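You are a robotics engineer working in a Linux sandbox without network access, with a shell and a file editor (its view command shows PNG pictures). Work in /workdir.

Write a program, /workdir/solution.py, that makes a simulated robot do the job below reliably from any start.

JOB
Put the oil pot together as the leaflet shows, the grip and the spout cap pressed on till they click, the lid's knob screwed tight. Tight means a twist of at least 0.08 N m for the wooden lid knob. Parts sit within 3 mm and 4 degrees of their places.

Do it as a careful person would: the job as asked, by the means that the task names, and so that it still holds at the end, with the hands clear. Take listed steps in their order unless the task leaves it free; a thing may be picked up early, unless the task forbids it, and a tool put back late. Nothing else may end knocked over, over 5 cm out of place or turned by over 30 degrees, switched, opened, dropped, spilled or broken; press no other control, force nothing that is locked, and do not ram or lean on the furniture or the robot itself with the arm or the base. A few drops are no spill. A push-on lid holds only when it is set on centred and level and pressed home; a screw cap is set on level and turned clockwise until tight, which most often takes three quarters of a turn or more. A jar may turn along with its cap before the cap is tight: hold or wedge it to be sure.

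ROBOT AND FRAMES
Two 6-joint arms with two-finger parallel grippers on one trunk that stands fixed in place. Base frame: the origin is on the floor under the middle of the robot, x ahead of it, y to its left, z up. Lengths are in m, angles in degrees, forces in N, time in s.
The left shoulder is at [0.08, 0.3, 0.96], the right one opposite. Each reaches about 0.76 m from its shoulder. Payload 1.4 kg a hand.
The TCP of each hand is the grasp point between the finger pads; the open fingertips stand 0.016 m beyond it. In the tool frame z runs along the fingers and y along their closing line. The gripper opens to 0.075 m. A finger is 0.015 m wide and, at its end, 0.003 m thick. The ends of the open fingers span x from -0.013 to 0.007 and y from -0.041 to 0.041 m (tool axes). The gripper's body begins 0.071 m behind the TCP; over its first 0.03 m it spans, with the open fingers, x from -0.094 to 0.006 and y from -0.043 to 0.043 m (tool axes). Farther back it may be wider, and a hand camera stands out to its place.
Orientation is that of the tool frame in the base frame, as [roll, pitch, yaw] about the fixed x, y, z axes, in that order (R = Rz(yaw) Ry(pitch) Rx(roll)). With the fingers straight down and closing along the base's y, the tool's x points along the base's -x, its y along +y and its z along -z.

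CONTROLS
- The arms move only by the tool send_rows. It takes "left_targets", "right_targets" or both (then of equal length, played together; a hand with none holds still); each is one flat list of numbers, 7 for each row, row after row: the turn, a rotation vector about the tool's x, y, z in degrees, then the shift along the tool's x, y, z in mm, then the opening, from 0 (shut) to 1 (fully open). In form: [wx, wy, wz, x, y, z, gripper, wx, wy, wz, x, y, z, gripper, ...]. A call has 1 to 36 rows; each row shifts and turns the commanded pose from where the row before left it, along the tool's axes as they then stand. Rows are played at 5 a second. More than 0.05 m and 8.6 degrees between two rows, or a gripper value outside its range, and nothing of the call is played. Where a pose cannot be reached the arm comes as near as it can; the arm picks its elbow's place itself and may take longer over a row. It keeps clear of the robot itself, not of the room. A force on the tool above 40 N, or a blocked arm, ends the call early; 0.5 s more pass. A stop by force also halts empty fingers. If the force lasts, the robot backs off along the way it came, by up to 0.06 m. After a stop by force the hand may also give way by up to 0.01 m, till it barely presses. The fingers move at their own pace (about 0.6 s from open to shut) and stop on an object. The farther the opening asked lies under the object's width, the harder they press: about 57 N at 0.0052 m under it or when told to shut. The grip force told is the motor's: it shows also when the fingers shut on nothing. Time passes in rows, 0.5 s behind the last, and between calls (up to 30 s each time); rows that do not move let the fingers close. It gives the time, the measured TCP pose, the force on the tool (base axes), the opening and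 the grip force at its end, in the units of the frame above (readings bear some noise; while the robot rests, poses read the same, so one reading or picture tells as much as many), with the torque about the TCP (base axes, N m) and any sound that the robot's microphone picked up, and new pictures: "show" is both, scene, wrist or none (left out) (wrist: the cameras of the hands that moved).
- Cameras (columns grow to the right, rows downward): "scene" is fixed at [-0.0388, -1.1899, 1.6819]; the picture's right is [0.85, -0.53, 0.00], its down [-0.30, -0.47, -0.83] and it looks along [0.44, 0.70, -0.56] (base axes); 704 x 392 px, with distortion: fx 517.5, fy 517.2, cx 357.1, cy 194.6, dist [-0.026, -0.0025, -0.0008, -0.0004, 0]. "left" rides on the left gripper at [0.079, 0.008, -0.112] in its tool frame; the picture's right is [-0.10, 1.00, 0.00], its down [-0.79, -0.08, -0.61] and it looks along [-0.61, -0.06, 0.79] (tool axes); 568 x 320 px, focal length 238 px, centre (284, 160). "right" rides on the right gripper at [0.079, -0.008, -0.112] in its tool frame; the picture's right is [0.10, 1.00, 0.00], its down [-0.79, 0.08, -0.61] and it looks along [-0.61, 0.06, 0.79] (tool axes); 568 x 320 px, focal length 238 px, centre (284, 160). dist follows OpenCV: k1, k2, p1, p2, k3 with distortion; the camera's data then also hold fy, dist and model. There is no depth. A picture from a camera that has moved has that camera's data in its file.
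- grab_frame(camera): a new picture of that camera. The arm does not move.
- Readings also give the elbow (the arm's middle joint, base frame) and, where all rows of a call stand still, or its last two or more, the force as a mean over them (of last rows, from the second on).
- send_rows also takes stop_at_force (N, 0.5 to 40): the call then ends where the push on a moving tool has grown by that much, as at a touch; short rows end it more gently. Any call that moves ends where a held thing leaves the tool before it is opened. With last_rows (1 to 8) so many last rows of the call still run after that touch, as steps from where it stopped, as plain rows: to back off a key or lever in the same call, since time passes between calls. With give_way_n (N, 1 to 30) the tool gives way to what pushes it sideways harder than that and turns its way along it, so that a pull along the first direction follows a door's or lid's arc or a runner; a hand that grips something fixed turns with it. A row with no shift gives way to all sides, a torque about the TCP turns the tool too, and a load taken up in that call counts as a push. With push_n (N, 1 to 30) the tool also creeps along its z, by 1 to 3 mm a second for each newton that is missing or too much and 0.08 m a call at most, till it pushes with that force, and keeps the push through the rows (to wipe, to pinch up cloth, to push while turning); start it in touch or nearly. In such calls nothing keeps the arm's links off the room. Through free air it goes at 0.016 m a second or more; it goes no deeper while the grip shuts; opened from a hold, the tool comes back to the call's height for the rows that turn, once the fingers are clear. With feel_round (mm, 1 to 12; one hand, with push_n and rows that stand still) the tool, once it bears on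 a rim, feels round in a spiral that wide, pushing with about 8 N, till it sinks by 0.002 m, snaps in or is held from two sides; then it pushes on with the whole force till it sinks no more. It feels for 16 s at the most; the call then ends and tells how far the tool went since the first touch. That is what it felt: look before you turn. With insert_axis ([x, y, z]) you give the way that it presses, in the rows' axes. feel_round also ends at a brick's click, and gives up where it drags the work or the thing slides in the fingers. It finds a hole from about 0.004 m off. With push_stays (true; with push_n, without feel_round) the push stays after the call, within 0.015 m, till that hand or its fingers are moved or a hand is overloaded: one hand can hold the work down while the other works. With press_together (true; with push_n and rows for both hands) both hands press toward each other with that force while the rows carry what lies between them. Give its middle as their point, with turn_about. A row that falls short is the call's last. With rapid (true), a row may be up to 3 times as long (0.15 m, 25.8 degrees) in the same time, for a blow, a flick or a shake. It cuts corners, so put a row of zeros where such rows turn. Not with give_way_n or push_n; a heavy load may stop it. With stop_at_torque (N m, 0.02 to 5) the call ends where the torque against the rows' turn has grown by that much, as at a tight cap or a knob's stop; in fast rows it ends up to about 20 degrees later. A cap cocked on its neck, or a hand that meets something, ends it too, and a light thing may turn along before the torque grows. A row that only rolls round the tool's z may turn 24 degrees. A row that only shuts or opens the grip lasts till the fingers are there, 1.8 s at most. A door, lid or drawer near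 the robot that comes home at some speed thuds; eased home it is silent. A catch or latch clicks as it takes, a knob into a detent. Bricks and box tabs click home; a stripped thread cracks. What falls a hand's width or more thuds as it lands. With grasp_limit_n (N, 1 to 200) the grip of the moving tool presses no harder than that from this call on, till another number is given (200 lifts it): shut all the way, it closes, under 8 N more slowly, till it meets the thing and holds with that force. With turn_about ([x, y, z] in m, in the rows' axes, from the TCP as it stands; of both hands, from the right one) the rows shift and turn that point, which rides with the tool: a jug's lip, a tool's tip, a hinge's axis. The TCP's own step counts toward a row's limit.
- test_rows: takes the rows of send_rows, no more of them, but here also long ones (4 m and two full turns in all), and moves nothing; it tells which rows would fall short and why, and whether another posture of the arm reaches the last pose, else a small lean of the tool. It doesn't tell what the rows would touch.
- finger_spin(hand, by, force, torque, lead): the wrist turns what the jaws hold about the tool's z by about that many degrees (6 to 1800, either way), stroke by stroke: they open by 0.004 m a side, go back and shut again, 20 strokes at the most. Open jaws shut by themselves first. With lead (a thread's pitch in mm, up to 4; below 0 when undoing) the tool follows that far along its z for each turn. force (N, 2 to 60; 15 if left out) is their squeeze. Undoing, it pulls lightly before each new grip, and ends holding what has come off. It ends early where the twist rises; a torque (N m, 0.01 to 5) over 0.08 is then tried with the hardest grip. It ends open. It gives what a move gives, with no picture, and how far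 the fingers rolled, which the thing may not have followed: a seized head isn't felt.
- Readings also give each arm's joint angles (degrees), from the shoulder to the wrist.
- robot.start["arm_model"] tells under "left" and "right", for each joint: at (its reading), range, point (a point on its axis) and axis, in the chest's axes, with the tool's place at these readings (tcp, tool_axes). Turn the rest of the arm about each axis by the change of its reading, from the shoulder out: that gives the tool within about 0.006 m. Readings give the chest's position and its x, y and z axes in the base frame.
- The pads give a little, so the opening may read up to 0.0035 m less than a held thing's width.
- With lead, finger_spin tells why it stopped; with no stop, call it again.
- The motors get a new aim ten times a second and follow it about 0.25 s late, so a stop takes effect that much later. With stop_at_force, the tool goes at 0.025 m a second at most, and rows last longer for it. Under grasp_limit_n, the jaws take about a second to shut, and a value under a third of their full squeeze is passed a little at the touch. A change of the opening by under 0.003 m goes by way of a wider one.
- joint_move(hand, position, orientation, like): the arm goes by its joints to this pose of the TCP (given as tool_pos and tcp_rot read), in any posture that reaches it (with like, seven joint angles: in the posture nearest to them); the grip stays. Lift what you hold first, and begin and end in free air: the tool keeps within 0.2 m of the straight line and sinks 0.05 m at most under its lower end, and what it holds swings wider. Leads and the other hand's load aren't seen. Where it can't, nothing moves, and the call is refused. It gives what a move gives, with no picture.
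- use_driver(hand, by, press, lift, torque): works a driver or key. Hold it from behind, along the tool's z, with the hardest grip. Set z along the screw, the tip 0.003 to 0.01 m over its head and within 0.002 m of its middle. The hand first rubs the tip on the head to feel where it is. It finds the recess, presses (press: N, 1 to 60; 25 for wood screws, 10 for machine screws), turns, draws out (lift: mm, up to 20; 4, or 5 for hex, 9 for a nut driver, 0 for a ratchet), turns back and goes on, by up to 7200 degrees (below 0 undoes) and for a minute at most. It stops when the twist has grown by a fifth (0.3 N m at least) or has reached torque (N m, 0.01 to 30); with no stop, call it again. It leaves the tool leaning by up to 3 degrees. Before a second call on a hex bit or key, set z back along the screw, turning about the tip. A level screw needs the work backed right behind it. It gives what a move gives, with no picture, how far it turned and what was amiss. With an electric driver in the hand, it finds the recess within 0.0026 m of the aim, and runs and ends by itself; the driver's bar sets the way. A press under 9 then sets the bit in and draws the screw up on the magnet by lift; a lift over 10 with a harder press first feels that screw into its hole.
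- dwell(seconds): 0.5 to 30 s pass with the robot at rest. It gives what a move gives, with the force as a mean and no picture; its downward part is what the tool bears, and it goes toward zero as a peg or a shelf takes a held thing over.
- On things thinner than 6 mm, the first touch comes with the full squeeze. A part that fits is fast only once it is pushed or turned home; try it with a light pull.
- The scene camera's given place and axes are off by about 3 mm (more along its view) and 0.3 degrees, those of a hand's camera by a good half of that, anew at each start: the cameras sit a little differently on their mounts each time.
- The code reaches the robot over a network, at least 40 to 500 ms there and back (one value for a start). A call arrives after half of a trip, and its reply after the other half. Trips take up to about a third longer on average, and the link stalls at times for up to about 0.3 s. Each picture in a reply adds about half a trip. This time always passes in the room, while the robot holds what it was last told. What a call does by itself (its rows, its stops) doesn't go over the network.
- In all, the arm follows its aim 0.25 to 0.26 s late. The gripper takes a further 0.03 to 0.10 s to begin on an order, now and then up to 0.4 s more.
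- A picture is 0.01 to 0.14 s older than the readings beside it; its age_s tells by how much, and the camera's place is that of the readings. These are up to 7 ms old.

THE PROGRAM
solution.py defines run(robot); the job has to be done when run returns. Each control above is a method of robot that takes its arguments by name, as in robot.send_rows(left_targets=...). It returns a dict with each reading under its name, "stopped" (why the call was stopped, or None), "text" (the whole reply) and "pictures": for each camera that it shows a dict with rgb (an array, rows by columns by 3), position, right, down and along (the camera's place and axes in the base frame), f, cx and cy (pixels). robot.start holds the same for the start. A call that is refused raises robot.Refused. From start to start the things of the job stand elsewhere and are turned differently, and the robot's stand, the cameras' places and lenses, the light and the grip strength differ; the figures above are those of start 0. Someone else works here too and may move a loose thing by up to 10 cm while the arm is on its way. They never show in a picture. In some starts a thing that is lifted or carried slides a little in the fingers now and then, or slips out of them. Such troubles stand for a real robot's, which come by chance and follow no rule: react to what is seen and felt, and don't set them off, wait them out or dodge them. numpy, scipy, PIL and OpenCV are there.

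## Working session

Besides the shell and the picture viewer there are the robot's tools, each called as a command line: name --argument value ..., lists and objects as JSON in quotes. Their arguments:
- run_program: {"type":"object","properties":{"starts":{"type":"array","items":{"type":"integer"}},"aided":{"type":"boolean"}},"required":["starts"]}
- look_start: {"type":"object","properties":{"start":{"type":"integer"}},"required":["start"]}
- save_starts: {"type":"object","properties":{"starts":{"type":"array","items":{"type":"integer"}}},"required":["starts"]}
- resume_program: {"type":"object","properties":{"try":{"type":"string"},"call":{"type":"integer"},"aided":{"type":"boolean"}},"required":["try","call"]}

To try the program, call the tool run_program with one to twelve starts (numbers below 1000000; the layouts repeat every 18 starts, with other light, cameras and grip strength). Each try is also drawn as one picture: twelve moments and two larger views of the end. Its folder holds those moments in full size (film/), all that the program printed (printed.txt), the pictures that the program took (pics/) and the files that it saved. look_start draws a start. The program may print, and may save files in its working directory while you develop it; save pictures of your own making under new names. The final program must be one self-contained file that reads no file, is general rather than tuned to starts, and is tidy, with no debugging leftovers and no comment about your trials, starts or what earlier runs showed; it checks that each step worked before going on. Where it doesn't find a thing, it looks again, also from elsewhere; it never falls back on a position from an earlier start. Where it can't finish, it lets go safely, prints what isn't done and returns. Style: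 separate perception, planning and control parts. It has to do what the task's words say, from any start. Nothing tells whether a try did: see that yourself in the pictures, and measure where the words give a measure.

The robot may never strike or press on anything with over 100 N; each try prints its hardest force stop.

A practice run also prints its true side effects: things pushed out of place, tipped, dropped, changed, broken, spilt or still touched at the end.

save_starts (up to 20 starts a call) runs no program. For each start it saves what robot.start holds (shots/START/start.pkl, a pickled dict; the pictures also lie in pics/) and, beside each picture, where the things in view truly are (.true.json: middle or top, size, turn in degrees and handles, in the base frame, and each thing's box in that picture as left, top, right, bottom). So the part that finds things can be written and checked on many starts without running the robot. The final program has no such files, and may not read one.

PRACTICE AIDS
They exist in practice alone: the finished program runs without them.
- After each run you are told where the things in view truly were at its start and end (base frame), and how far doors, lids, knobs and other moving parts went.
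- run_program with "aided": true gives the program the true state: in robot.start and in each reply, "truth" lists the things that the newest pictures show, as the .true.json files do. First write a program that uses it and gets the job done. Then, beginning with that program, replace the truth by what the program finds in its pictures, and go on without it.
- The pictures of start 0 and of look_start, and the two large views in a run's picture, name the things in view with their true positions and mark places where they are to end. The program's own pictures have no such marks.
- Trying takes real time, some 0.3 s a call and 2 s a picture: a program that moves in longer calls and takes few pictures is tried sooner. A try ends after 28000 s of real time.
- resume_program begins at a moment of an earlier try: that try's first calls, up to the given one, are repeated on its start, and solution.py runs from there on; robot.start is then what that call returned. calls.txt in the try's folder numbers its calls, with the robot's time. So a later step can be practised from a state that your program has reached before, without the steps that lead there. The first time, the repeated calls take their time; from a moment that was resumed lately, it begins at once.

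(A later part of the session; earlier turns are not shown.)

```bash
cd /workdir && cat src/d_filter.py
```

```text
# ======================================================================================
# Perception: where the hands, the cameras and the parts truly are
# ======================================================================================

Reading = namedtuple("Reading", "pose joints opening force slack")


def read_hand(reply, hand):
    axes = Rotation.from_euler("xyz", reply[hand + "_tcp_rot"], degrees=True).as_matrix()
    return Reading(frame(reply[hand + "_tool_pos"], axes), np.radians(reply[hand + "_joint angles"])[Chain.JOINTS],
                   reply[hand + "_gripper_width"], np.array(reply.get(hand + "_mean force", reply[hand + "_force"])),
                   np.zeros(6))


def spread(level, height, tilt, yaw):
    """Standard deviations of a pose, from mm and degrees."""
    return np.array([level * MM, level * MM, height * MM, tilt * DEG, tilt * DEG, yaw * DEG])


class Estimate:
    """A Kalman filter over the arms' joint errors, the cameras' mounts and the poses of the parts.

    A part's pose is kept relative to its carrier: the room (None), a hand or another part.
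    """

    PLAY = np.array([0.06, 0.05, 0.07, 0.09, 0.09, 0.09]) * DEG
    BACKLASH = np.array([0.07, 0.0, 0.0, 0.0, 0.025, 0.025]) * DEG

    def __init__(self, chains):
        self.chains = chains
        blocks = {"scene": spread(3, 6, 0.35, 0.35)}
        for hand in HANDS:
            blocks[hand, "foot"] = spread(4.5, 3, 0.35, 0.2)
            blocks[hand, "offset"] = np.array([0.4, 0.5, 0.7, 2.5, 2.0, 3.0]) * DEG
            blocks[hand, "sag"] = np.full(3, 0.8 * DEG)
            blocks[hand, "play"] = self.PLAY
            blocks[hand] = spread(2, 2.5, 0.25, 0.25)
        blocks.update({name: spread(1, 1, 1, 1) for name in SHAPES})
        ends = np.cumsum([len(block) for block in blocks.values()])
        self.at = {key: slice(end - len(block), end) for (key, block), end in zip(blocks.items(), ends)}
        self.mean = np.zeros(ends[-1])
        root = np.diag(np.concatenate(list(blocks.values())))
        for hand in HANDS:
            foot, wrist = self.at[hand, "foot"].start, self.at[hand, "offset"].start + 3
            root[foot, wrist] = 0.22 * root[wrist, wrist]  # the readings err more in angle than in place
            self.mean[foot + 4] = -0.9 * DEG
            self.mean[self.at[hand, "sag"]] = np.array([1.5, 0.4, 1.3]) * DEG
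        self.covariance = root @ root.T
        self.readings, self.local, self.carrier = {}, {}, {}

    def note(self, reply):
        """Takes up new readings; the play of the joints is forgotten as they move."""
        readings = {hand: read_hand(reply, hand) for hand in HANDS}
        for hand, before in self.readings.items():
            moved = readings[hand].joints - before.joints
            readings[hand].slack[:] = np.clip(before.slack - moved, -self.BACKLASH, self.BACKLASH)
            kept = np.exp(-0.02 - np.abs(moved).max() / (8 * DEG))
            self.fade((hand, "play"), kept, self.PLAY * np.sqrt(1 - kept ** 2))
        self.readings = readings

    def fade(self, key, kept, deviation):
        at = self.at[key]
        self.mean[at] *= kept
        self.covariance[at] *= kept
        self.covariance[:, at] *= kept
        self.covariance[at, at] += np.diag(deviation ** 2) if deviation.ndim == 1 else deviation @ deviation.T

    def place(self, name, carrier, local, deviation):
        """Starts the part's pose afresh."""
        self.carrier[name], self.local[name] = carrier, local
        self.fade(name, 0.0, deviation)

    def loosen(self, name, deviation):
        self.fade(name, 1.0, deviation)

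    def turn(self, name, angle):
        """Turns the part about its own axis."""
        spin = upright((0, 0, 0), angle)
        self.local[name] = self.local[name] @ spin
        change = np.eye(len(self.mean))
        change[self.at[name], self.at[name]] = adjoint(inverse(spin))
        self.covariance = change @ self.covariance @ change.T

    def forget(self, name):
        self.local.pop(name, None)
        self.carrier.pop(name, None)

    def hand_over(self, name, carrier):
        """The part stays where it is but from now on rides with this carrier."""
        local, twists = self.relative(self.locate(carrier), self.locate(name))
        change = np.eye(len(self.mean))
        change[self.at[name]] = twists
        self.covariance = change @ self.covariance @ change.T
        self.carrier[name], self.local[name] = carrier, local

    def correction(self, hand, joints, slack=0.0):
        """What turns the hand's read pose into the true one, and its twists by the filter's state."""
        chain = self.chains[hand]
        offset, play, sag = (self.at[hand, key] for key in ("offset", "play", "sag"))
        read, by_joint, _ = chain.forward(joints)
        levers = (skew(read[:3, 3]) @ by_joint[3:] - by_joint[:3])[2, 1:4]
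        errors = self.mean[offset] + self.mean[play] + slack
        errors[1:4] += self.mean[sag] * levers
        true, by_joint, _ = chain.forward(joints + errors)
        foot, twists = self.adjusted((hand, "foot"), frame(chain.base), np.zeros((6, len(self.mean))))
        twists[:, offset] = twists[:, play] = by_joint
        twists[:, sag] = by_joint[:, 1:4] * levers
        return foot @ frame(-chain.base) @ true @ inverse(read), twists

    def joints_for(self, hand, pose):
        """About the joint angles that are read when the hand truly has this pose."""
        chain = self.chains[hand]
        foot = frame(chain.base) @ step_to_pose(self.mean[self.at[hand, "foot"]]) @ frame(-chain.base)
        joints = chain.solve(inverse(foot) @ pose) - self.mean[self.at[hand, "offset"]]
        reach = length((pose[:3, 3] - chain.base)[:2])
        joints[1:3] += self.mean[self.at[hand, "sag"]][:2] * [-reach, -0.7 * reach]
        return joints

    def aim_for(self, hand, pose):
        """The pose that is read when the hand truly has this one."""
        return inverse(self.correction(hand, self.joints_for(hand, pose))[0]) @ pose

    def locate(self, name, readings=None):
        """Pose of a hand or part (None: the room) in the base frame, and its twists by the state."""
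        if name is None:
            return np.eye(4), np.zeros((6, len(self.mean)))
        if name in HANDS:
            reading = (readings or self.readings)[name]
            change, twists = self.correction(name, reading.joints, reading.slack)
            return change @ reading.pose, twists
        pose, twists = self.locate(self.carrier[name], readings)
        return self.adjusted(name, pose @ self.local[name], twists)

    def locate_camera(self, view):
        if view.camera not in HANDS:
            return self.adjusted(view.camera, view.told_pose, self.locate(None)[1])
        pose, twists = self.locate(view.camera, view.readings)
        return self.adjusted(view.camera, pose @ inverse(view.readings[view.camera].pose) @ view.told_pose, twists)

    def adjusted(self, key, pose, twists):
        pose = pose @ step_to_pose(self.mean[self.at[key]])
        twists[:, self.at[key]] = adjoint(pose)
        return pose, twists

    @staticmethod
    def relative(viewer, thing):
        return inverse(viewer[0]) @ thing[0], adjoint(inverse(thing[0])) @ (thing[1] - viewer[1])

    def in_view(self, view, name):
        return self.relative(self.locate_camera(view), self.locate(name, view.readings))

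    def pose(self, name):
        return self.locate(name)[0]

    def fuse(self, view, name, fit, gate):
        """Takes up a fit, unless it is more surprising (chi square) than the gate. Tells whether it did."""
        floor = np.diag(spread(1, 1, 0, 0) * length(fit.pose[:3, 3]) * 0.8 + spread(0, 0, 0.15, 0.1)) ** 2
        damping = np.linalg.inv(np.eye(6) + fit.information @ floor)
        information, gradient = damping @ fit.information, damping @ fit.gradient
        before = self.mean
        for _ in range(3):
            pose, twists = self.in_view(view, name)
            residual = gradient - information @ (pose_to_step(inverse(fit.pose) @ pose) + twists @ (before - self.mean))
            shared = self.covariance @ twists.T
            gain = np.linalg.inv(np.eye(6) + information @ twists @ shared)
            pull = gain @ residual
            self.mean = before + shared @ pull
        self.surprise = pull @ twists @ shared @ pull
        if self.surprise > gate:
            self.mean = before
            return False
        self.covariance = self.covariance - shared @ gain @ information @ shared.T
        self.covariance = (self.covariance + self.covariance.T) / 2
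        for part in self.local:
            self.local[part] = self.local[part] @ step_to_pose(self.mean[self.at[part]])
            self.mean[self.at[part]] = 0
        return True
```

```bash
cd /workdir && cat src/e_scene.py
```

```text
def standing_ways(name):
    """The ways in which a part may stand, as poses over a point of the worktop."""
    ways = [np.eye(4)]
    if name == "lid":  # over the board's edge it tips
        ways += [frame(-1.5 * MM * UP, rotation(rotation(UP * turn) @ [9 * DEG, 0, 0]))
                 for turn in np.arange(8) * np.pi / 4]
    return ways


class Scene(Estimate):
    """Finds the board and the parts in pictures, and keeps track of them."""

    GATE = 70
    TILE = 0.07

    def __init__(self, chains):
        super().__init__(chains)
        self.board = None
        self.unturned = set()
        self.views = []
        self.found_at, self.doubts = {}, {}

    def shape(self, name):
        """The part's shape, without its handle or tab for as long as their direction is unknown."""
        return SHAPES[name].body if name in self.unturned else SHAPES[name]

    def root(self, name):
        """The hand that carries the part, or the part at the bottom of its stack."""
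        return name if self.carrier.get(name) is None else self.root(self.carrier[name])

    def whole(self, name):
        """The part's shape with all that has been put on it."""
        return SHAPES[name].carrying([(SHAPES[part], foot_on_pot(part)) for part in self.local
                                      if part != name and self.root(part) == name])

    def apart(self, view, name, arms):
        """The arms and the parts that do not belong to this part's stack."""
        return [arms] + [(self.shape(part), self.in_view(view, part)[0]) for part in self.local if self.root(part) != name]

    def add_view(self, camera, picture):
        self.views.append(View(camera, picture, self.readings))
        return self.views[-1]

    def arms(self, view):
        """The arms as a body and its pose in the camera."""
        pieces = []
        for hand, reading in view.readings.items():
            tool, joints = self.locate(hand, view.readings)[0], self.chains[hand].forward(reading.joints)[2]
            pieces += [apply(tool, piece) for piece in hand_pieces(reading.opening) + [CAMERA + cube(0.022)]]
            pieces += [np.vstack([a + cube(0.03), b + cube(0.03)]) for a, b in zip(joints[:4], joints[1:])]
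        return Hull(pieces), inverse(self.locate_camera(view)[0])

    def around(self, view, name, arms):
        """All that may hide the part or show behind it."""
        return [arms] + [(self.shape(other), self.in_view(view, other)[0]) for other in self.local if other != name]

    def find_board(self):
        """Takes the board's lowest and highest x and y from the green in all pictures."""
        cell, first = 0.005, np.array([0.15, -0.9])
        green = np.zeros((130, 360), np.uint8)
        for view in self.views:
            camera = inverse(self.locate_camera(view)[0])
            cells = np.moveaxis(np.indices(green.shape), 0, -1) * cell + first
            pixels = view.project(apply(camera, np.dstack([cells, np.full(green.shape, BOARD_TOP)])))
            colours = view.colours(pixels)
            green |= view.shows(pixels) & (hue(colours) < -0.2) & (colours[..., 1] > 1.05 * colours[..., 2])
        green = cv2.morphologyEx(green, cv2.MORPH_OPEN, np.ones((7, 7), np.uint8))
        count, labels, sizes, _ = cv2.connectedComponentsWithStats(green)
        cells = np.argwhere((labels > 0) & (sizes[labels, cv2.CC_STAT_AREA] > 300))
        if len(cells):
            self.board = np.array([cells.min(0), cells.max(0)]) * cell + first

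    def over_board(self, point, margin=0.0):
        return bool(np.all((point[:2] > self.board[0] + margin) & (point[:2] < self.board[1] - margin)))

    def set_down(self, name, pose, level=20.0):
        """Starts the pose of a part that rests on the worktop afresh."""
        firm = self.over_board(pose[:3, 3], 0.03 if name == "lid" else 0.01)
        deviation = spread(level, 0.2, 0.1, 3) if firm else spread(level, 4, 6, 3)
        self.place(name, None, pose, adjoint(frame(axes=pose[:3, :3].T)) * deviation)

    def fit(self, view, name, arms, farthest):
        """Fits the part to the picture near where it is believed to be."""
        pose, twists = self.in_view(view, name)
        middle = apply(pose, UP * SHAPES[name].height / 2)
        if middle[2] < 0.04 or (view.camera in HANDS and length(middle) > 0.55):
            return None
        covariance = twists @ self.covariance @ twists.T
        doubt = np.sqrt(np.trace(covariance[:3, :3]) + np.trace(covariance[3:5, 3:5]) * SHAPES[name].extent ** 2)
        reach = int(np.clip(3 + 3 * doubt * view.focal[0] / middle[2], 4, farthest))
        return fit_shape(view, self.shape(name), pose, 4 * covariance + np.diag(spread(1, 1, 0.5, 0.5) ** 2),
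                         self.around(view, name, arms), reach)

    def confirm(self, view, name, arms, farthest=36):
        """True if the picture shows the part where it should be, False if it plainly does not, else None."""
        fit = self.fit(view, name, arms, farthest)
        if fit is None:
            return None
        coloured, in_sight = colour_share(view, self.shape(name), fit.pose, self.around(view, name, arms))
        self.last_fit = fit.share, fit.count, coloured, in_sight
        if fit.share > 0.5 and fit.count >= 12 and (coloured > 0.6 or in_sight < 0.15):
            if self.fuse(view, name, fit, self.GATE):
                return True
        return False if fit.sought >= 18 and in_sight > 0.35 else None

    def sightings(self, view, name, arms, region, ways):
        """The likeliest resting poses of the part within the region (lowest and highest x and y), best first."""
        shape, camera, others = self.whole(name).body, arms[1], self.apart(view, name, arms)
        lattice = view.lattice(4)
        open_cells = np.isinf(cast_all(others, view.rays(lattice.reshape(-1, 2)))[0]).reshape(lattice.shape[:2])

        def is_free(pixels):
            cell = np.clip(pixels, 0, view.size - 1).astype(int) // 4
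            return view.shows(pixels) & open_cells[cell[..., 1], cell[..., 0]]

        found = []
        for x, y in itertools.product(*(np.arange(low + self.TILE / 2, high + self.TILE / 2, self.TILE)
                                        for low, high in region.T)):
            spot = np.array([x, y, BOARD_TOP])
            seen = apply(camera, spot)
            if seen[2] < 0.08 or np.abs(view.project(seen) / view.size - 0.5).max() > 0.75:
                continue
            if view.camera in HANDS and length(seen) > 0.6:
                continue
            count = int(self.TILE / max(1.7 * seen[2] / view.focal[0], 1.5 * MM)) + 1
            steps = ((np.arange(count) + 0.5) / count - 0.5) * self.TILE
            shifts = np.array(list(itertools.product(steps, steps, [0.0])))
            for way in ways:
                scores = score_shifts(view, shape, camera @ shifted(way, spot), shifts @ camera[:3, :3].T, is_free)
                if scores.max() > 0.3:
                    found.append((scores.max(), shifted(way, spot + shifts[scores.argmax()])))
        checked = []
        for _, pose in sorted(found, key=lambda item: -item[0])[:5]:
            loose = adjoint(frame(axes=pose[:3, :3].T)) * spread(10, 3, 3, 5)
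            fit = fit_shape(view, shape, camera @ pose, loose @ loose.T, others, 4)
            if fit is not None and fit.count >= 12:
                coloured, in_sight = colour_share(view, shape, fit.pose, others)
                if in_sight > 0.5 and not (name == "strainer" and self.is_lid(view, fit.pose, others)):
                    checked.append((fit.share * coloured, pose))
        return sorted(checked, key=lambda item: -item[0])

    @staticmethod
    def is_lid(view, pose, others):
        """Whether a disc that was taken for the strainer has the lid's red rim."""
        fit = fit_shape(view, SHAPES["lid"], pose @ frame(UP * 15 * MM), np.diag(spread(5, 5, 5, 1) ** 2), others, 4)
        return fit is not None and fit.share > 0.4

    def search(self, view, name, arms, region, ways=None):
        """Looks for the part on the worktop. Tells whether it was found."""
        sightings = self.sightings(view, name, arms, region, ways or standing_ways(name))
        self.last_sightings = sightings
        if not sightings or sightings[0][0] < (0.55 if view.camera in HANDS else 0.68):
            return False
        pose = sightings[0][1]
        if self.root(name) == name and name in self.local and length((self.pose(name) - pose)[:2, 3]) < 8 * MM:
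            pose = pose @ upright((0, 0, 0), yaw_of(inverse(pose) @ self.pose(name)))
        else:
            self.found_at[name] = self.views.index(view)
            if len(SHAPES[name].plates):
                self.unturned.add(name)
        self.set_down(name, pose)
        for part in SHAPES:
            if self.root(part) == name:
                self.confirm(view, part, arms, 5)
        return True

    def find_turn(self, name):
        """Finds which way the pot's handle or the strainer's tab points, from the pictures since it was found."""
        turns = np.arange(0, 360, 3) * DEG
        scores = np.zeros(len(turns))
        shape = self.whole(name)
        for view in self.views[self.found_at[name]:][-8:]:
            pose = self.in_view(view, name)[0]
            if pose[2, 3] < 0.05 or not view.shows(view.project(pose[:3, 3])):
                continue
            others = self.apart(view, name, self.arms(view))
            for i, turn in enumerate(turns):
                edges = visible_edges(view, shape, pose @ upright((0, 0, 0), turn), others, shape.radius + 4 * MM)
                edges = select(edges, is_telling(edges) & view.shows(edges.pixels))
                if len(edges.points):
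                    scores[i] += (edge_candidates(view, shape, edges, 2)[1].max(1) - 0.2).sum()
        best = scores.argmax()
        rival = scores[np.abs(wrapped(turns - turns[best])) > 25 * DEG].max()
        self.last_turn = scores[best], rival
        if scores[best] > max(1.6 * rival, rival + 7, 9):
            self.turn(name, turns[best])
            self.unturned.discard(name)

    def study(self, view):
        """Checks each known part against the picture, and seeks nearby those that have left their places.

        Gives the verdict on each part.
        """
        arms = self.arms(view)
        verdicts = {name: self.confirm(view, name, arms) for name in SHAPES if name in self.local}
        for name in [name for name in verdicts if self.carrier[name] is None]:
            stack = [verdict for part, verdict in verdicts.items() if self.root(part) == name]
            if False in stack and True not in stack:
                verdicts[name] = self.search(view, name, arms, self.pose(name)[:2, 3] + np.array([[-0.14], [0.14]]))
        for name, verdict in verdicts.items():
            if verdict is not None and (verdict or view.camera in HANDS):
                self.doubts[name] = 0 if verdict else self.doubts.get(name, 0) + 1
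        return verdicts

    def missing(self):
        """The parts that were never found, or that pictures have repeatedly failed to show."""
        return [name for name in SHAPES
                if name not in self.local or (self.carrier[name] is None and self.doubts.get(name, 0) > 1)]

    def seek_missing(self, view):
        region = self.board + [[-0.03, -0.12], [0.05, 0.12]]
        for name in self.missing():
            if view.camera in HANDS or name not in ("lid", "strainer"):
                if self.search(view, name, self.arms(view), region):
                    self.doubts[name] = 0
```

```bash
cd /workdir && cat src/f_planning.py src/g_arm.py
```

```text
# ======================================================================================
# Planning
# ======================================================================================

# How each part is pinched: the points (mm, with the fingers closing along y) where the lowest corner
# of the fingertips may go, the width between the pads, and the play to leave a side when closing in.
Pinch = namedtuple("Pinch", "points width play")
PINCHES = {name: Pinch(np.array(points) * MM, width * MM, play * MM) for name, points, width, play in (
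    ("grip", [(0, 0, 36)], 27.8, 8), ("cap", [(0, 0, 3)], 21.8, 8), ("cup", [(0, 51, 62), (0, -51, 62)], 1.5, 8),
    ("cartridge", [(0, 0, 28)], 55.8, 8), ("strainer", [(-71, 0, 11), (70, 0, 11)], 22.4, 8),
    ("lid", [(0, 0, 17)], 23.4, 8), ("knob", [(0, 0, 7)], 33.8, 8))}

Carry = namedtuple("Carry", "cost hand pick place")  # pick and place: the tool's pose in the part's axes


def tool_axes(heading, lean):
    """Fingers pointing down and leaning toward the heading, with a level closing line."""
    return rotation(UP * heading) @ rotation([0, -lean, 0]) @ np.diag([-1.0, 1, -1])


def grasps(name):
    """The ways to hold the part, each with its lean and the tool poses (part's axes) that are alike to the part."""
    for lean, (side, point) in itertools.product(np.arange(0, 65, 5) * DEG, enumerate(PINCHES[name].points)):
        axes = tool_axes(0, lean)
        tool = frame(point + UP * FINGER_EDGE * np.sin(lean) - axes @ FINGERTIP, axes)
        spins = [(90, -90)[side]] if name == "strainer" else range(0, 360, 12)
        yield lean, [upright((0, 0, 0), spin * DEG) @ tool for spin in spins]


@functools.lru_cache(maxsize=None)
def hand_cloud(opening_mm):
    """Points all over the hand in tool axes, and the extra room that each needs."""
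    points, room = [CAMERA + [[6 * MM, 0, -8 * MM]]], [[0.036]]
    for number, piece in enumerate(hand_pieces(opening_mm * MM)):
        box, spacing = piece.reshape(2, 2, 2, 3), (4 if number < 4 else 12) * MM
        for axis in range(3):
            count = int(length(np.diff(box, axis=axis)).max() / spacing) + 2
            box = np.linspace(box.take(0, axis), box.take(1, axis), count, axis=axis)
        shell = np.ones(box.shape[:3], bool)
        shell[1:-1, 1:-1, 1:-1] = False
        points.append(box[shell])
        room.append(np.full(shell.sum(), 0.0 if number < 4 else 4 * MM))
    return np.vstack(points), np.concatenate(room)


class Space:
    """The room that one hand has, with the parts and the other arm as they now stand."""

    def __init__(self, scene, hand, without=(), other_arm=True):
        self.scene, self.hand, self.chain = scene, hand, scene.chains[hand]
        self.parts = [(SHAPES[name], inverse(scene.pose(name)), name in scene.unturned) for name in scene.local
                      if name not in without and scene.root(name) != hand]
        self.load = [apply(inverse(scene.pose(hand)) @ scene.pose(name), SHAPES[name].skin())
                     for name in scene.local if name not in without and scene.root(name) == hand]
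        self.other = None
        if other_arm:
            reading = scene.readings[other_hand(hand)]
            body = apply(scene.pose(other_hand(hand)), np.vstack([hand_cloud(75)[0][::3], CAMERA + cube(0.022)]))
            self.other = cKDTree(np.vstack([body, self.links(scene.chains[other_hand(hand)], reading.joints)]))

    @staticmethod
    def links(chain, joints):
        points = chain.forward(joints)[2]
        return (np.linspace(points[2:4], points[3:5], 6).reshape(-1, 1, 3) + cube(0.03)).reshape(-1, 3)

    def gap(self, tool, opening, load=(), floor=True):
        """The least distance from the hand, and what it holds, to anything else."""
        points, room = hand_cloud(round(opening / MM))
        points = apply(tool, np.vstack([points, *self.load, *load]))
        room = np.r_[room, np.zeros(len(points) - len(room))]
        x, height = points[:, 0], points[:, 2] - BOARD_TOP
        distance = np.minimum(height + (0 if floor else 0.02) * (room == 0), np.maximum(x - 0.15, height - 0.11))
        if self.scene.board is not None:  # behind the board stand the leaflet and kitchen things
            distance = np.minimum(distance, 0.85 * (self.scene.board[1, 0] + 0.03 + 0.55 * height - x))
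        for shape, to_part, unturned in self.parts:
            local = apply(to_part, points)
            outside = np.maximum(length(local[:, :2]) - shape.extent, local[:, 2] - shape.height)
            near = outside < 0.04
            if near.any():
                distance[near] = np.minimum(distance[near], outside[near] if unturned else shape.distance(local[near]))
        gap = (distance - room).min()
        if self.other is not None:
            own = np.vstack([points[::5], self.links(self.chain, self.chain.solve(tool))])
            gap = min(gap, self.other.query(own, distance_upper_bound=0.08)[0].min() - 0.03)
        return min(gap, 0.04)

    def strain(self, tool):
        """The cost of the arm's posture at this pose; infinite out of reach."""
        joints = self.scene.joints_for(self.hand, tool)
        room = self.chain.room(joints)
        if room < 2.5 * DEG:
            return np.inf
        return 3 * DEG / room + 0.4 * (joints[5] / (90 * DEG)) ** 2 + 0.4 * ((joints[4] - np.pi / 2) / (60 * DEG)) ** 2

    def is_clear(self, path, opening, margin):
        """Whether the tool poses keep the margin, or near their two ends as much of it as these have."""
        ends = [(pose, self.gap(pose, opening)) for pose in (path[0], path[-1])]
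        for pose in path[1:-1]:
            needed = min(gap - 1.5 * MM + 0.25 * max(length((pose - end)[:3, 3]) - 0.02, 0) for end, gap in ends)
            if self.gap(pose, opening) < min(margin, needed):
                return False
        return True

    def route(self, goal, opening):
        """Tool poses that lead clear of things from where the hand is to the goal, or None."""
        start = self.scene.pose(self.hand)
        first, last = self.chain.solve(start), self.chain.solve(goal)
        back = np.array([0, -DEG, 0, 0, 0, 0])
        lifts = sorted(itertools.product((0, 5, 10, 16, 24), repeat=2), key=sum)
        detours = [[first + a * back, last + b * back] for a, b in lifts]
        drawn_in = [np.r_[joints[0], np.radians([-15, 105, 55, 90, 0])] for joints in (first, last)]
        detours += [[first + a * back, *drawn_in, last + b * back] for a, b in lifts[::3]]
        for margin, detour in itertools.product((0.018, 0.008), detours):
            path, corners = [start], [first] + detour + [last]
            for a, b in zip(corners, corners[1:]):
                count = int(np.ceil(np.abs((b - a) * [1, 1, 0.7, 0.5, 0.5, 0.4]).max() / (2.5 * DEG)))
                path += [self.chain.forward(joints)[0] for joints in np.linspace(a, b, count + 1)[1:]]
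            path = path[:max(len(path) - 1, 1)] + [goal]
            if self.is_clear(path, opening, margin):
                return path[1:]
        return None

    def viewpoints(self, target, distance, opening, preference):
        """Tool poses from which the hand's camera has the target clear of the fingers, best first."""
        sight = np.array([-np.sin(19 * DEG), 0, np.cos(19 * DEG)])
        choices = []
        for turn, lean, stretch in itertools.product(range(-90, 91, 15), range(0, 56, 9), (1.0, 1.2, 1.45)):
            heading = self.chain.bearing(target) + turn * DEG
            axes = tool_axes(heading, lean * DEG)
            tool = frame(target - axes @ (CAMERA + sight * distance * stretch), axes)
            choices.append((self.strain(tool) + 2 * (stretch - 1) + preference(heading, lean * DEG), tool))
        choices = sorted((item for item in choices if np.isfinite(item[0])), key=lambda item: item[0])
        return (tool for _, tool in choices if self.gap(tool, opening) > 0.022)


class Stop:
    """A place where a part is taken up or put down, reached straight from above."""

    def __init__(self, scene, name, pose, rise, play):
        self.pose, self.rise, self.opening = pose, rise, PINCHES[name].width + 2 * play
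        self.spaces = {hand: Space(scene, hand, [name], other_arm=False) for hand in HANDS}
        self.choices = {(hand, number): sorted(((self.strain(hand, pose @ tool), i, tool) for i, tool in enumerate(tools)))
                        for hand in HANDS for number, (_, tools) in enumerate(grasps(name))}
        self.best = functools.lru_cache(maxsize=None)(self.choose)

    def strain(self, hand, tool):
        if tool[2, 2] > -0.35:
            return np.inf
        strain = self.spaces[hand].strain(raised(tool, self.rise))
        return max(strain, self.spaces[hand].strain(tool)) if np.isfinite(strain) else strain

    def least(self, key):
        return self.choices[key][0][0]

    def choose(self, key):
        """The cost and tool pose (part's axes) of the best among the alike poses for this hand and grasp."""
        best = np.inf, None
        for strain, _, tool in self.choices[key]:
            if strain >= best[0]:
                break
            gap = min(self.spaces[key[0]].gap(raised(self.pose @ tool, height), self.opening, floor=False)
                      for height in (0, 0.015, 0.035))
            cost = strain + 3 * max(1 - gap / 0.012, 0) ** 2
            if gap > 1.5 * MM and cost < best[0]:
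                best = cost, tool
        return best


def plan_carry(name, start, end):
    """The best hand and grasp to take the part from one stop to another."""
    leans = [(lean - 15 * DEG) ** 2 / (25 * DEG) ** 2 for lean, _ in grasps(name)]
    best = Carry(np.inf, None, None, None)
    for bound, key in sorted((leans[key[1]] + start.least(key) + end.least(key), key) for key in start.choices):
        if bound >= best.cost:
            break
        (taking, pick), (putting, place) = start.best(key), end.best(key)
        if leans[key[1]] + taking + putting < best.cost:
            best = Carry(leans[key[1]] + taking + putting, key[0], pick, place)
    return best


# ======================================================================================
# Control: the arms
# ======================================================================================

class Setback(Exception):
    """A step went wrong in a way that a fresh attempt may mend."""


class Arm:
    """Moves one hand to true poses, allowing for the errors of its readings and its soft joints."""

    def __init__(self, robot, scene, hand):
        self.robot, self.scene, self.hand = robot, scene, hand
        self.aim = self.reading.pose
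        self.opening = FULL_OPENING
        self.heard = ""

    @property
    def reading(self):
        return self.scene.readings[self.hand]

    @property
    def pose(self):
        return self.scene.pose(self.hand)

    def play(self, aims, rest=0, stride=0.03, **options):
        """Sends the commanded pose through the aims. Tells whether all rows were played."""
        rows, reached = [], []
        for aim in aims:
            start = reached[-1] if reached else self.aim
            step = pose_to_step(inverse(start) @ aim)
            count = int(max(length(step[:3]) / stride, length(step[3:]) / (8 * DEG))) + 1
            reached += [start @ step_to_pose(step * (k + 1) / count) for k in range(count)]
        reached += [reached[-1] if reached else self.aim] * rest
        for before, after in zip([self.aim] + reached, reached):
            step = pose_to_step(inverse(before) @ after)
            rows.append([*step[3:] / DEG, *step[:3] / MM, self.opening / FULL_OPENING])
        for first in range(0, len(rows), 36):
            reply = self.robot.send_rows(**{self.hand + "_targets": np.ravel(rows[first:first + 36]).tolist()}, **options)
            self.scene.note(reply)
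            self.heard += reply["text"]
            self.aim = reached[:first + 36][-1]
            if reply["stopped"] or "out of reach" in reply["text"]:
                self.aim = self.reading.pose
                return False
        return True

    def follow(self, path, rest=2, **options):
        return self.play([self.scene.aim_for(self.hand, pose) for pose in path], rest, **options)

    def come_to_rest(self):
        for _ in range(4):
            before = self.reading.pose
            self.scene.note(self.robot.dwell(seconds=0.5))
            if length((self.reading.pose - before)[:3, 3]) < 0.6 * MM:
                return

    def travel(self, goal, opening=None):
        """Goes to the pose by a clear route, with the fingers set to the opening on the way."""
        opening = self.opening if opening is None else opening
        path = Space(self.scene, self.hand).route(goal, max(opening, self.reading.opening))
        if path is None:
            raise Setback(f"the {self.hand} hand has no clear way")
        self.opening = opening
        if not self.follow(path):
            raise Setback(f"the {self.hand} hand was stopped on its way")

    def error(self, goal):
        """The shift and turn (base axes) that the hand lacks to the goal."""
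        pose = self.pose
        return np.r_[(goal - pose)[:3, 3], rotation_vector(goal[:3, :3] @ pose[:3, :3].T)]

    def nudge(self, step, **options):
        """Shifts and turns the aim so that the hand truly moves by this step (base axes)."""
        pose = self.pose
        goal = frame(pose[:3, 3] + step[:3], rotation(step[3:]) @ pose[:3, :3])
        change = inverse(self.scene.aim_for(self.hand, pose)) @ self.scene.aim_for(self.hand, goal)
        return self.play([self.aim @ change], **{"stride": 0.008, **options})

    def settle(self, goal, level=0.8 * MM, height=1.5 * MM, attempts=8):
        """Corrects the aim till the hand truly rests at the goal."""
        for _ in range(attempts):
            error = self.error(goal)
            if length(error[:2]) < level and abs(error[2]) < height and length(error[3:]) < 0.8 * DEG:
                return True
            self.nudge(error * min(0.8, 0.006 / length(error[:3])))
        return False

    def set_fingers(self, opening, **options):
        self.opening = min(opening, FULL_OPENING)
        self.play([], rest=2, **options)
```

```bash
cd /workdir && cat src/h_job.py dev/spy.py dev/x1.py dev/off.py
```

```text
# ======================================================================================
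# Control: the job
# ======================================================================================

class Job:
    HOVER = 0.05
    STANDOFF = 0.010

    def __init__(self, robot):
        self.robot = robot
        self.scene = Scene({hand: Chain(robot.start, hand) for hand in HANDS})
        self.scene.note(robot.start)
        self.arms = {hand: Arm(robot, self.scene, hand) for hand in HANDS}

    # Looking

    def picture(self, camera):
        if camera in HANDS:
            self.arms[camera].come_to_rest()
        return self.scene.add_view(camera, self.robot.grab_frame(camera=camera)["pictures"][camera])

    def look(self, camera):
        return self.scene.study(self.picture(camera))

    def rest_pose(self, hand):
        base = self.scene.chains[hand].base
        heading = np.sign(base[1]) * 20 * DEG
        return frame(base + rotation(UP * heading) @ [0.24, 0, 0.08], tool_axes(heading, 8 * DEG))

    def park(self, hand):
        if length(self.arms[hand].error(self.rest_pose(hand))[:3]) > 0.03:
            self.arms[hand].travel(self.rest_pose(hand))

    def view_from(self, hand, target, distance, preference=lambda heading, lean: lean):
        """Brings the hand's camera to a view of the target. Tells whether there was one."""
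        arm = self.arms[hand]
        space = Space(self.scene, hand)
        for tool in itertools.islice(space.viewpoints(target, distance, arm.reading.opening, preference), 3):
            if space.route(tool, arm.reading.opening) is not None:
                arm.travel(tool)
                return True
        return False

    def survey(self):
        """Raises the hands, and finds the board and the parts."""
        scene = self.scene
        for hand, arm in self.arms.items():
            arm.follow([shifted(arm.pose, [-0.02, 0, max(0.95 - arm.pose[2, 3], 0)]), self.rest_pose(hand)])
        overview = self.picture("scene")
        scene.find_board()
        middle = 0.47 if scene.board is None else scene.board[:, 0].mean()
        for hand, arm in self.arms.items():
            base = scene.chains[hand].base
            reach = np.clip(middle - 0.14, 0.26, 0.36)
            for turn, more in ((-20, 0.0), (10, 0.0), (40, 0.03)):
                heading = -np.sign(base[1]) * turn * DEG
                arm.travel(frame(base + rotation(UP * heading) @ [reach + more, 0, 0.07], tool_axes(heading, 8 * DEG)))
                self.picture(hand)
            self.park(hand)
        scene.find_board()
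        if scene.board is None:
            raise Setback("the board is not in sight")
        for view in scene.views:
            scene.study(view)
            scene.seek_missing(view)
        scene.study(overview)
        scene.find_board()
        for name in list(scene.unturned):
            scene.found_at[name] = 0
            scene.find_turn(name)

    # Taking

    def seat_pose(self, name):
        pot = self.scene.pose("pot")
        return frame(apply(self.scene.pose(SEATS[name].carrier), SEATS[name].foot), pot[:3, :3])

    def plan(self, name):
        start = Stop(self.scene, name, self.scene.pose(name), self.HOVER, PINCHES[name].play)
        early = 0.016 if name == "cartridge" else 0.0
        end = Stop(self.scene, name, raised(self.seat_pose(name), early), SEATS[name].depth + self.STANDOFF - early, 2 * MM)
        return plan_carry(name, start, end)

    def take(self, name, carry):
        scene, arm, pinch = self.scene, self.arms[carry.hand], PINCHES[name]
        self.park(other_hand(carry.hand))
        planned = scene.pose(name)
        arm.travel(raised(planned @ carry.pick, self.HOVER), min(pinch.width + 2 * pinch.play, FULL_OPENING))
        if not self.look(arm.hand).get(name):
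            raise Setback(f"the {name} is not where it was")
        if length(pose_to_step(inverse(planned) @ scene.pose(name)) * [1, 1, 1, 0.05, 0.05, 0.05]) > 0.012:
            raise Setback(f"the {name} has moved")
        tool = scene.pose(name) @ carry.pick
        arm.follow([raised(tool, 0.014)], stride=0.012)
        arm.settle(raised(tool, 0.010), 1.5 * MM, 4 * MM)
        arm.settle(tool, 1.2 * MM, 1 * MM)
        arm.set_fingers(0.0, grasp_limit_n=40)
        if abs(arm.reading.opening - pinch.width) > 5 * MM:
            raise Setback(f"the fingers missed the {name}")
        scene.hand_over(name, arm.hand)
        scene.loosen(name, spread(1, 0.5, 0.7, 2))
        arm.follow([raised(tool, self.HOVER)], stride=0.01)
        self.look(arm.hand)

    def tool_for(self, name, carry, pose):
        """Where the tool must be for the held part to have this pose."""
        tool = pose @ inverse(self.scene.local[name])
        if name == "strainer":
            return tool
        spin = yaw_of(carry.place @ self.scene.local[name])
        return pose @ upright((0, 0, 0), spin) @ inverse(self.scene.local[name])

    def bring(self, name, carry):
        scene, arm, seat = self.scene, self.arms[carry.hand], SEATS[name]
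        arm.travel(self.tool_for(name, carry, raised(self.seat_pose(name), seat.depth + self.STANDOFF + 0.004)))
        self.look(arm.hand)
        own = np.arctan2(-arm.pose[1, 0], -arm.pose[0, 0])
        target = raised(self.seat_pose(name), seat.depth + 0.005)[:3, 3]
        if self.view_from(other_hand(arm.hand), target, 0.24,
                          lambda heading, lean: 2 * np.cos(heading - own) ** 2 + 2 * abs(lean - 40 * DEG)):
            self.look(other_hand(arm.hand))


import pickle, os, time, traceback
np.set_printoptions(suppress=True,linewidth=220,precision=1)
U=spread(1,1,1,1)
TN={'pot':'oil pot','cup':'filter cup','lid':'oil pot lid','strainer':'mesh strainer','cartridge':'charcoal cartridge','grip':'wooden grip','knob':'wooden lid knob','cap':'spout cap'}
MID={'pot':[7,0,50],'strainer':[0,-13.5,12.3],'cup':[0,0,39],'lid':[0,0,17.4],'cartridge':[0,0,21],'grip':[0,0,33],'knob':[0,0,13],'cap':[0,0,9]}
TRACE=[None]
def say(*a):
    if TRACE[0] is None: TRACE[0]=open('trace.txt','w')
    print(f'[{SPY.n}]',*a,file=TRACE[0],flush=True)
class Spy:
    def __init__(s): s.n=0; s.log=[]; s.truth={}; s.pics=[]; s.last=None
    def see(s,r):
        for th in r.get('truth') or []: s.truth[th['name']]=th
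    def __getattr__(s,k):
        f=getattr(s.robot,k)
        if k in('start','Refused'): return f
        def call(**kw):
            r=f(**kw); s.n+=1; s.see(r); s.last=r
            s.log.append(dict(r,call=k,args=kw,n=s.n))
            odd=[l for l in r['text'].split('\n') if l.strip() and not l.startswith(('time_s','left_','right_','chest','truth'))]
            if k!='grab_frame' and (r['stopped'] or len(odd)>1 or any(w in r['text'] for w in('click','thud','crack','sound')) or set(kw)-{'left_targets','right_targets','seconds'}): say('  TEXT',{a:b for a,b in kw.items() if 'targets' not in a},' | '.join(odd)[:700])
            return r
        return call
SPY=Spy()
def tdiff(scene,n):
    th=SPY.truth.get(TN[n])
    if th is None or n not in scene.local: return ''
    T=scene.pose(n); return f"err{(apply(T,np.array(MID[n])*MM)-th['centre'])*1000} tilt {tilt_of(T)/DEG:.1f}/{th['tilt']}"+(f" yaw {wrapped(yaw_of(T)-th['yaw']*DEG)/DEG:.1f}" if n in('pot','strainer') else '')
def wrap(cls,name,after=None,before=None):
    f=getattr(cls,name)
    def g(self,*a,**k):
        if before: before(self,*a,**k)
        r=f(self,*a,**k)
        if after: after(self,r,*a,**k)
        return r
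    setattr(cls,name,g)
NOTES=[]
def _b(self,*a): self.last_fit=None; self.surprise=-1
def _a(self,r,view,name,*a):
    if self.last_fit: NOTES.append(f"{name[:4]}{'+' if r else '?' if r is None else '-'}%.2f/%d/%.1f/%.1f/%.0f"%(*self.last_fit,self.surprise))
wrap(Scene,'confirm',_a,_b)
def _a(self,r,view):
    say('look',self.views.index(view),view.camera,' '.join(NOTES).replace('0.','.')); NOTES.clear()
    SPY.pics.append(dict(n=SPY.n,i=self.views.index(view),cam=view.camera,P={n:self.in_view(view,n)[0] for n in self.local},arms=(self.arms(view)[0].planes,self.arms(view)[0].first,self.arms(view)[1])))
wrap(Scene,'study',_a)
wrap(Scene,'search',lambda self,r,view,name,*a:self.last_sightings and say('  search',self.views.index(view),name,r,[(round(float(s),2),(p[:2,3]*1000).round().tolist()) for s,p in self.last_sightings[:2]],tdiff(self,name)))
wrap(Scene,'find_turn',lambda self,r,name:say('  turn',name,np.array(self.last_turn),tdiff(self,name)))
wrap(Arm,'settle',lambda self,r,goal,*a,**k:say('  settle',self.hand,r,self.error(goal)/U))
wrap(Arm,'set_fingers',lambda self,r,o,**k:say('  fingers',self.hand,round(o*1000,1),'->',round(self.reading.opening*1000,1),SPY.last[self.hand+'_gripper_force']))
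wrap(Arm,'travel',lambda self,r,goal,*a:say('  travel',self.hand,goal[:3,3]*1000,'q',(self.reading.joints/DEG).round(),'err',self.error(goal)/U))
SK=('mean','covariance','local','carrier','board','unturned','doubts')
def checkpoint(job,tag):
    sc=job.scene
    pickle.dump(dict(n=SPY.n,start={k:v for k,v in job.first.items() if k!='pictures'},scene={k:getattr(sc,k) for k in SK},slack={h:sc.readings[h].slack for h in HANDS},arms={h:(a.aim,a.opening) for h,a in job.arms.items()},extra=getattr(job,'extra',None)),open(f'ck_{tag}.pkl','wb')); say('CHECKPOINT',tag)
def begin(robot):
    SPY.robot=robot; SPY.see(robot.start); SPY.log.append(dict(robot.start,call='start',n=0))
    if robot.start.get('time_s',1)>0:
        ck=pickle.load(open(open('/workdir/dev/resume.txt').read().strip(),'rb')); SPY.start=ck['start']; job=Job(SPY); job.first=ck['start']; SPY.n=ck['n']
        job.scene.note(SPY.dwell(seconds=0.5))
        for k,v in ck['scene'].items(): setattr(job.scene,k,v)
        for h,a in job.arms.items(): a.aim,a.opening=ck['arms'][h]; job.scene.readings[h].slack[:]=ck['slack'][h]
        job.extra=ck['extra']; job.resumed=True; job.scene.found_at={n:0 for n in SHAPES}
    else:
        job=Job(SPY); job.first=robot.start; job.resumed=False
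    return job
def finish():
    pickle.dump((SPY.log,SPY.pics),open('spy.pkl','wb'))
def state(job,name,arm,tag):
    sc=job.scene; rel=(sc.pose(name)-job.seat_pose(name))[:3,3]*1000
    say(tag,'rel',rel,'lag',(arm.reading.pose-arm.aim)[:3,3]*1000,'F',arm.reading.force,'w',round(arm.reading.opening*1000,1))
def truth(job,*names):
    SPY.grab_frame(camera='scene')
    for n in names: th=SPY.truth[TN[n]]; say('   TRUE',n,th['centre'],th['yaw'],th['tilt'],tdiff(job.scene,n))
def run(robot):
    job=begin(robot); sc=job.scene
    try:
        t=time.time(); job.survey(); say('survey',time.time()-t,sc.board*1000)
        for n in SHAPES: say(n,tdiff(sc,n))
        for name in ('grip','cap'):
            checkpoint(job,name); t=time.time()
            carry=job.plan(name); say('plan',name,carry.cost,carry.hand,180-tilt_of(carry.pick)/DEG,time.time()-t)
            job.take(name,carry); say(name,tdiff(sc,name),pose_to_step(sc.local[name]@carry.pick)/U)
            job.bring(name,carry); say(name,tdiff(sc,name),'pot',tdiff(sc,'pot'))
            arm=job.arms[carry.hand]; seat=SEATS[name]
            goal=lambda h:job.tool_for(name,carry,raised(job.seat_pose(name),h))
            arm.settle(goal(seat.depth+0.006),0.7*MM,2*MM)
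            job.extra=tuple(carry); checkpoint(job,name+'_over')
            for k in range(30):
                e=arm.error(goal(0)); e[:2]*=0.6; e[3:]*=0.5; left=-e[2]; e[2]=-0.003
                ok=arm.nudge(e); state(job,name,arm,'down')
                if not ok or (arm.reading.pose-arm.aim)[2,3]>0.012 or 'click' in SPY.last['text']: break
            job.look(other_hand(arm.hand)); truth(job,name,'pot')
            if 'click' not in arm.heard:
                for f in (12,20,30):
                    arm.play([],rest=8,push_n=f,insert_axis=(arm.pose[:3,:3].T@-UP).tolist()); state(job,name,arm,'push')
                    job.look(other_hand(arm.hand))
                    if 'click' in arm.heard: break
                truth(job,name,'pot')
            arm.heard=''
            arm.set_fingers(PINCHES[name].width+0.008); state(job,name,arm,'open')
            sc.place(name,'pot',frame(seat.foot),spread(0.5,2,1,1)); sc.loosen('pot',spread(3,0,0,2))
            arm.follow([raised(arm.pose,0.045)],stride=0.01); state(job,name,arm,'up')
            job.look(arm.hand); job.look(other_hand(arm.hand)); truth(job,name,'pot'); say(name,pose_to_step(sc.local[name])/U)
    except Exception: traceback.print_exc(); say(traceback.format_exc())
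    finish()
import sys,pickle,glob,time,os
for f in sorted(glob.glob('/workdir/src/[a-z]_*.py')): exec(compile(open(f).read(),f,'exec'))
np.set_printoptions(suppress=True,linewidth=200,precision=2)
TN={'pot':'oil pot','cup':'filter cup','lid':'oil pot lid','strainer':'mesh strainer','cartridge':'charcoal cartridge','grip':'wooden grip','knob':'wooden lid knob','cap':'spout cap'}
def truepose(n,th):
    T=upright(th['centre'][:2]+[th['centre'][2]-th['size'][2]/2 if th.get('tilt') else th['foot_top_z'][0]],th['yaw']*DEG)
    return T@frame({'pot':[-0.007,0,0],'strainer':[0,0.0135,0]}.get(n,[0,0,0]))
def load(run): return pickle.load(open(f'/workdir/runs/{run}/log.pkl','rb'))
def truths(L):
    T={}
    for r in L:
        for th in r.get('truth') or []: T.setdefault(th['name'],th)
    return {n:truepose(n,T[t]) for n,t in TN.items() if t in T}
def overlay(view,placed,S=3,extra=[]):
    im=cv2.resize(view.rgb.astype(np.uint8),None,fx=S,fy=S,interpolation=cv2.INTER_CUBIC)
    for i,(sh,T) in enumerate(placed):
        if T[2,3]<0.03: continue
        e=visible_edges(view,sh,T,placed[:i]+placed[i+1:]+extra); e=select(e,view.shows(e.pixels))
        for p,t,g in zip(e.pixels,is_telling(e),e.ring):
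            cv2.circle(im,tuple(np.round(((p+.5)*S-.5)*16).astype(int)),14,(0,255,255) if g else (255,255,0) if t else (80,80,255),-1,cv2.LINE_AA,4)
    return im
def save(ims,out,cols=1):
    h=max(i.shape[0] for i in ims);w=max(i.shape[1] for i in ims); W=np.zeros((h*((len(ims)+cols-1)//cols),w*cols,3),np.uint8)
    for k,i in enumerate(ims): W[k//cols*h:k//cols*h+i.shape[0],k%cols*w:k%cols*w+i.shape[1]]=i
    cv2.imwrite('/workdir/pics/'+out,W[...,::-1])
```

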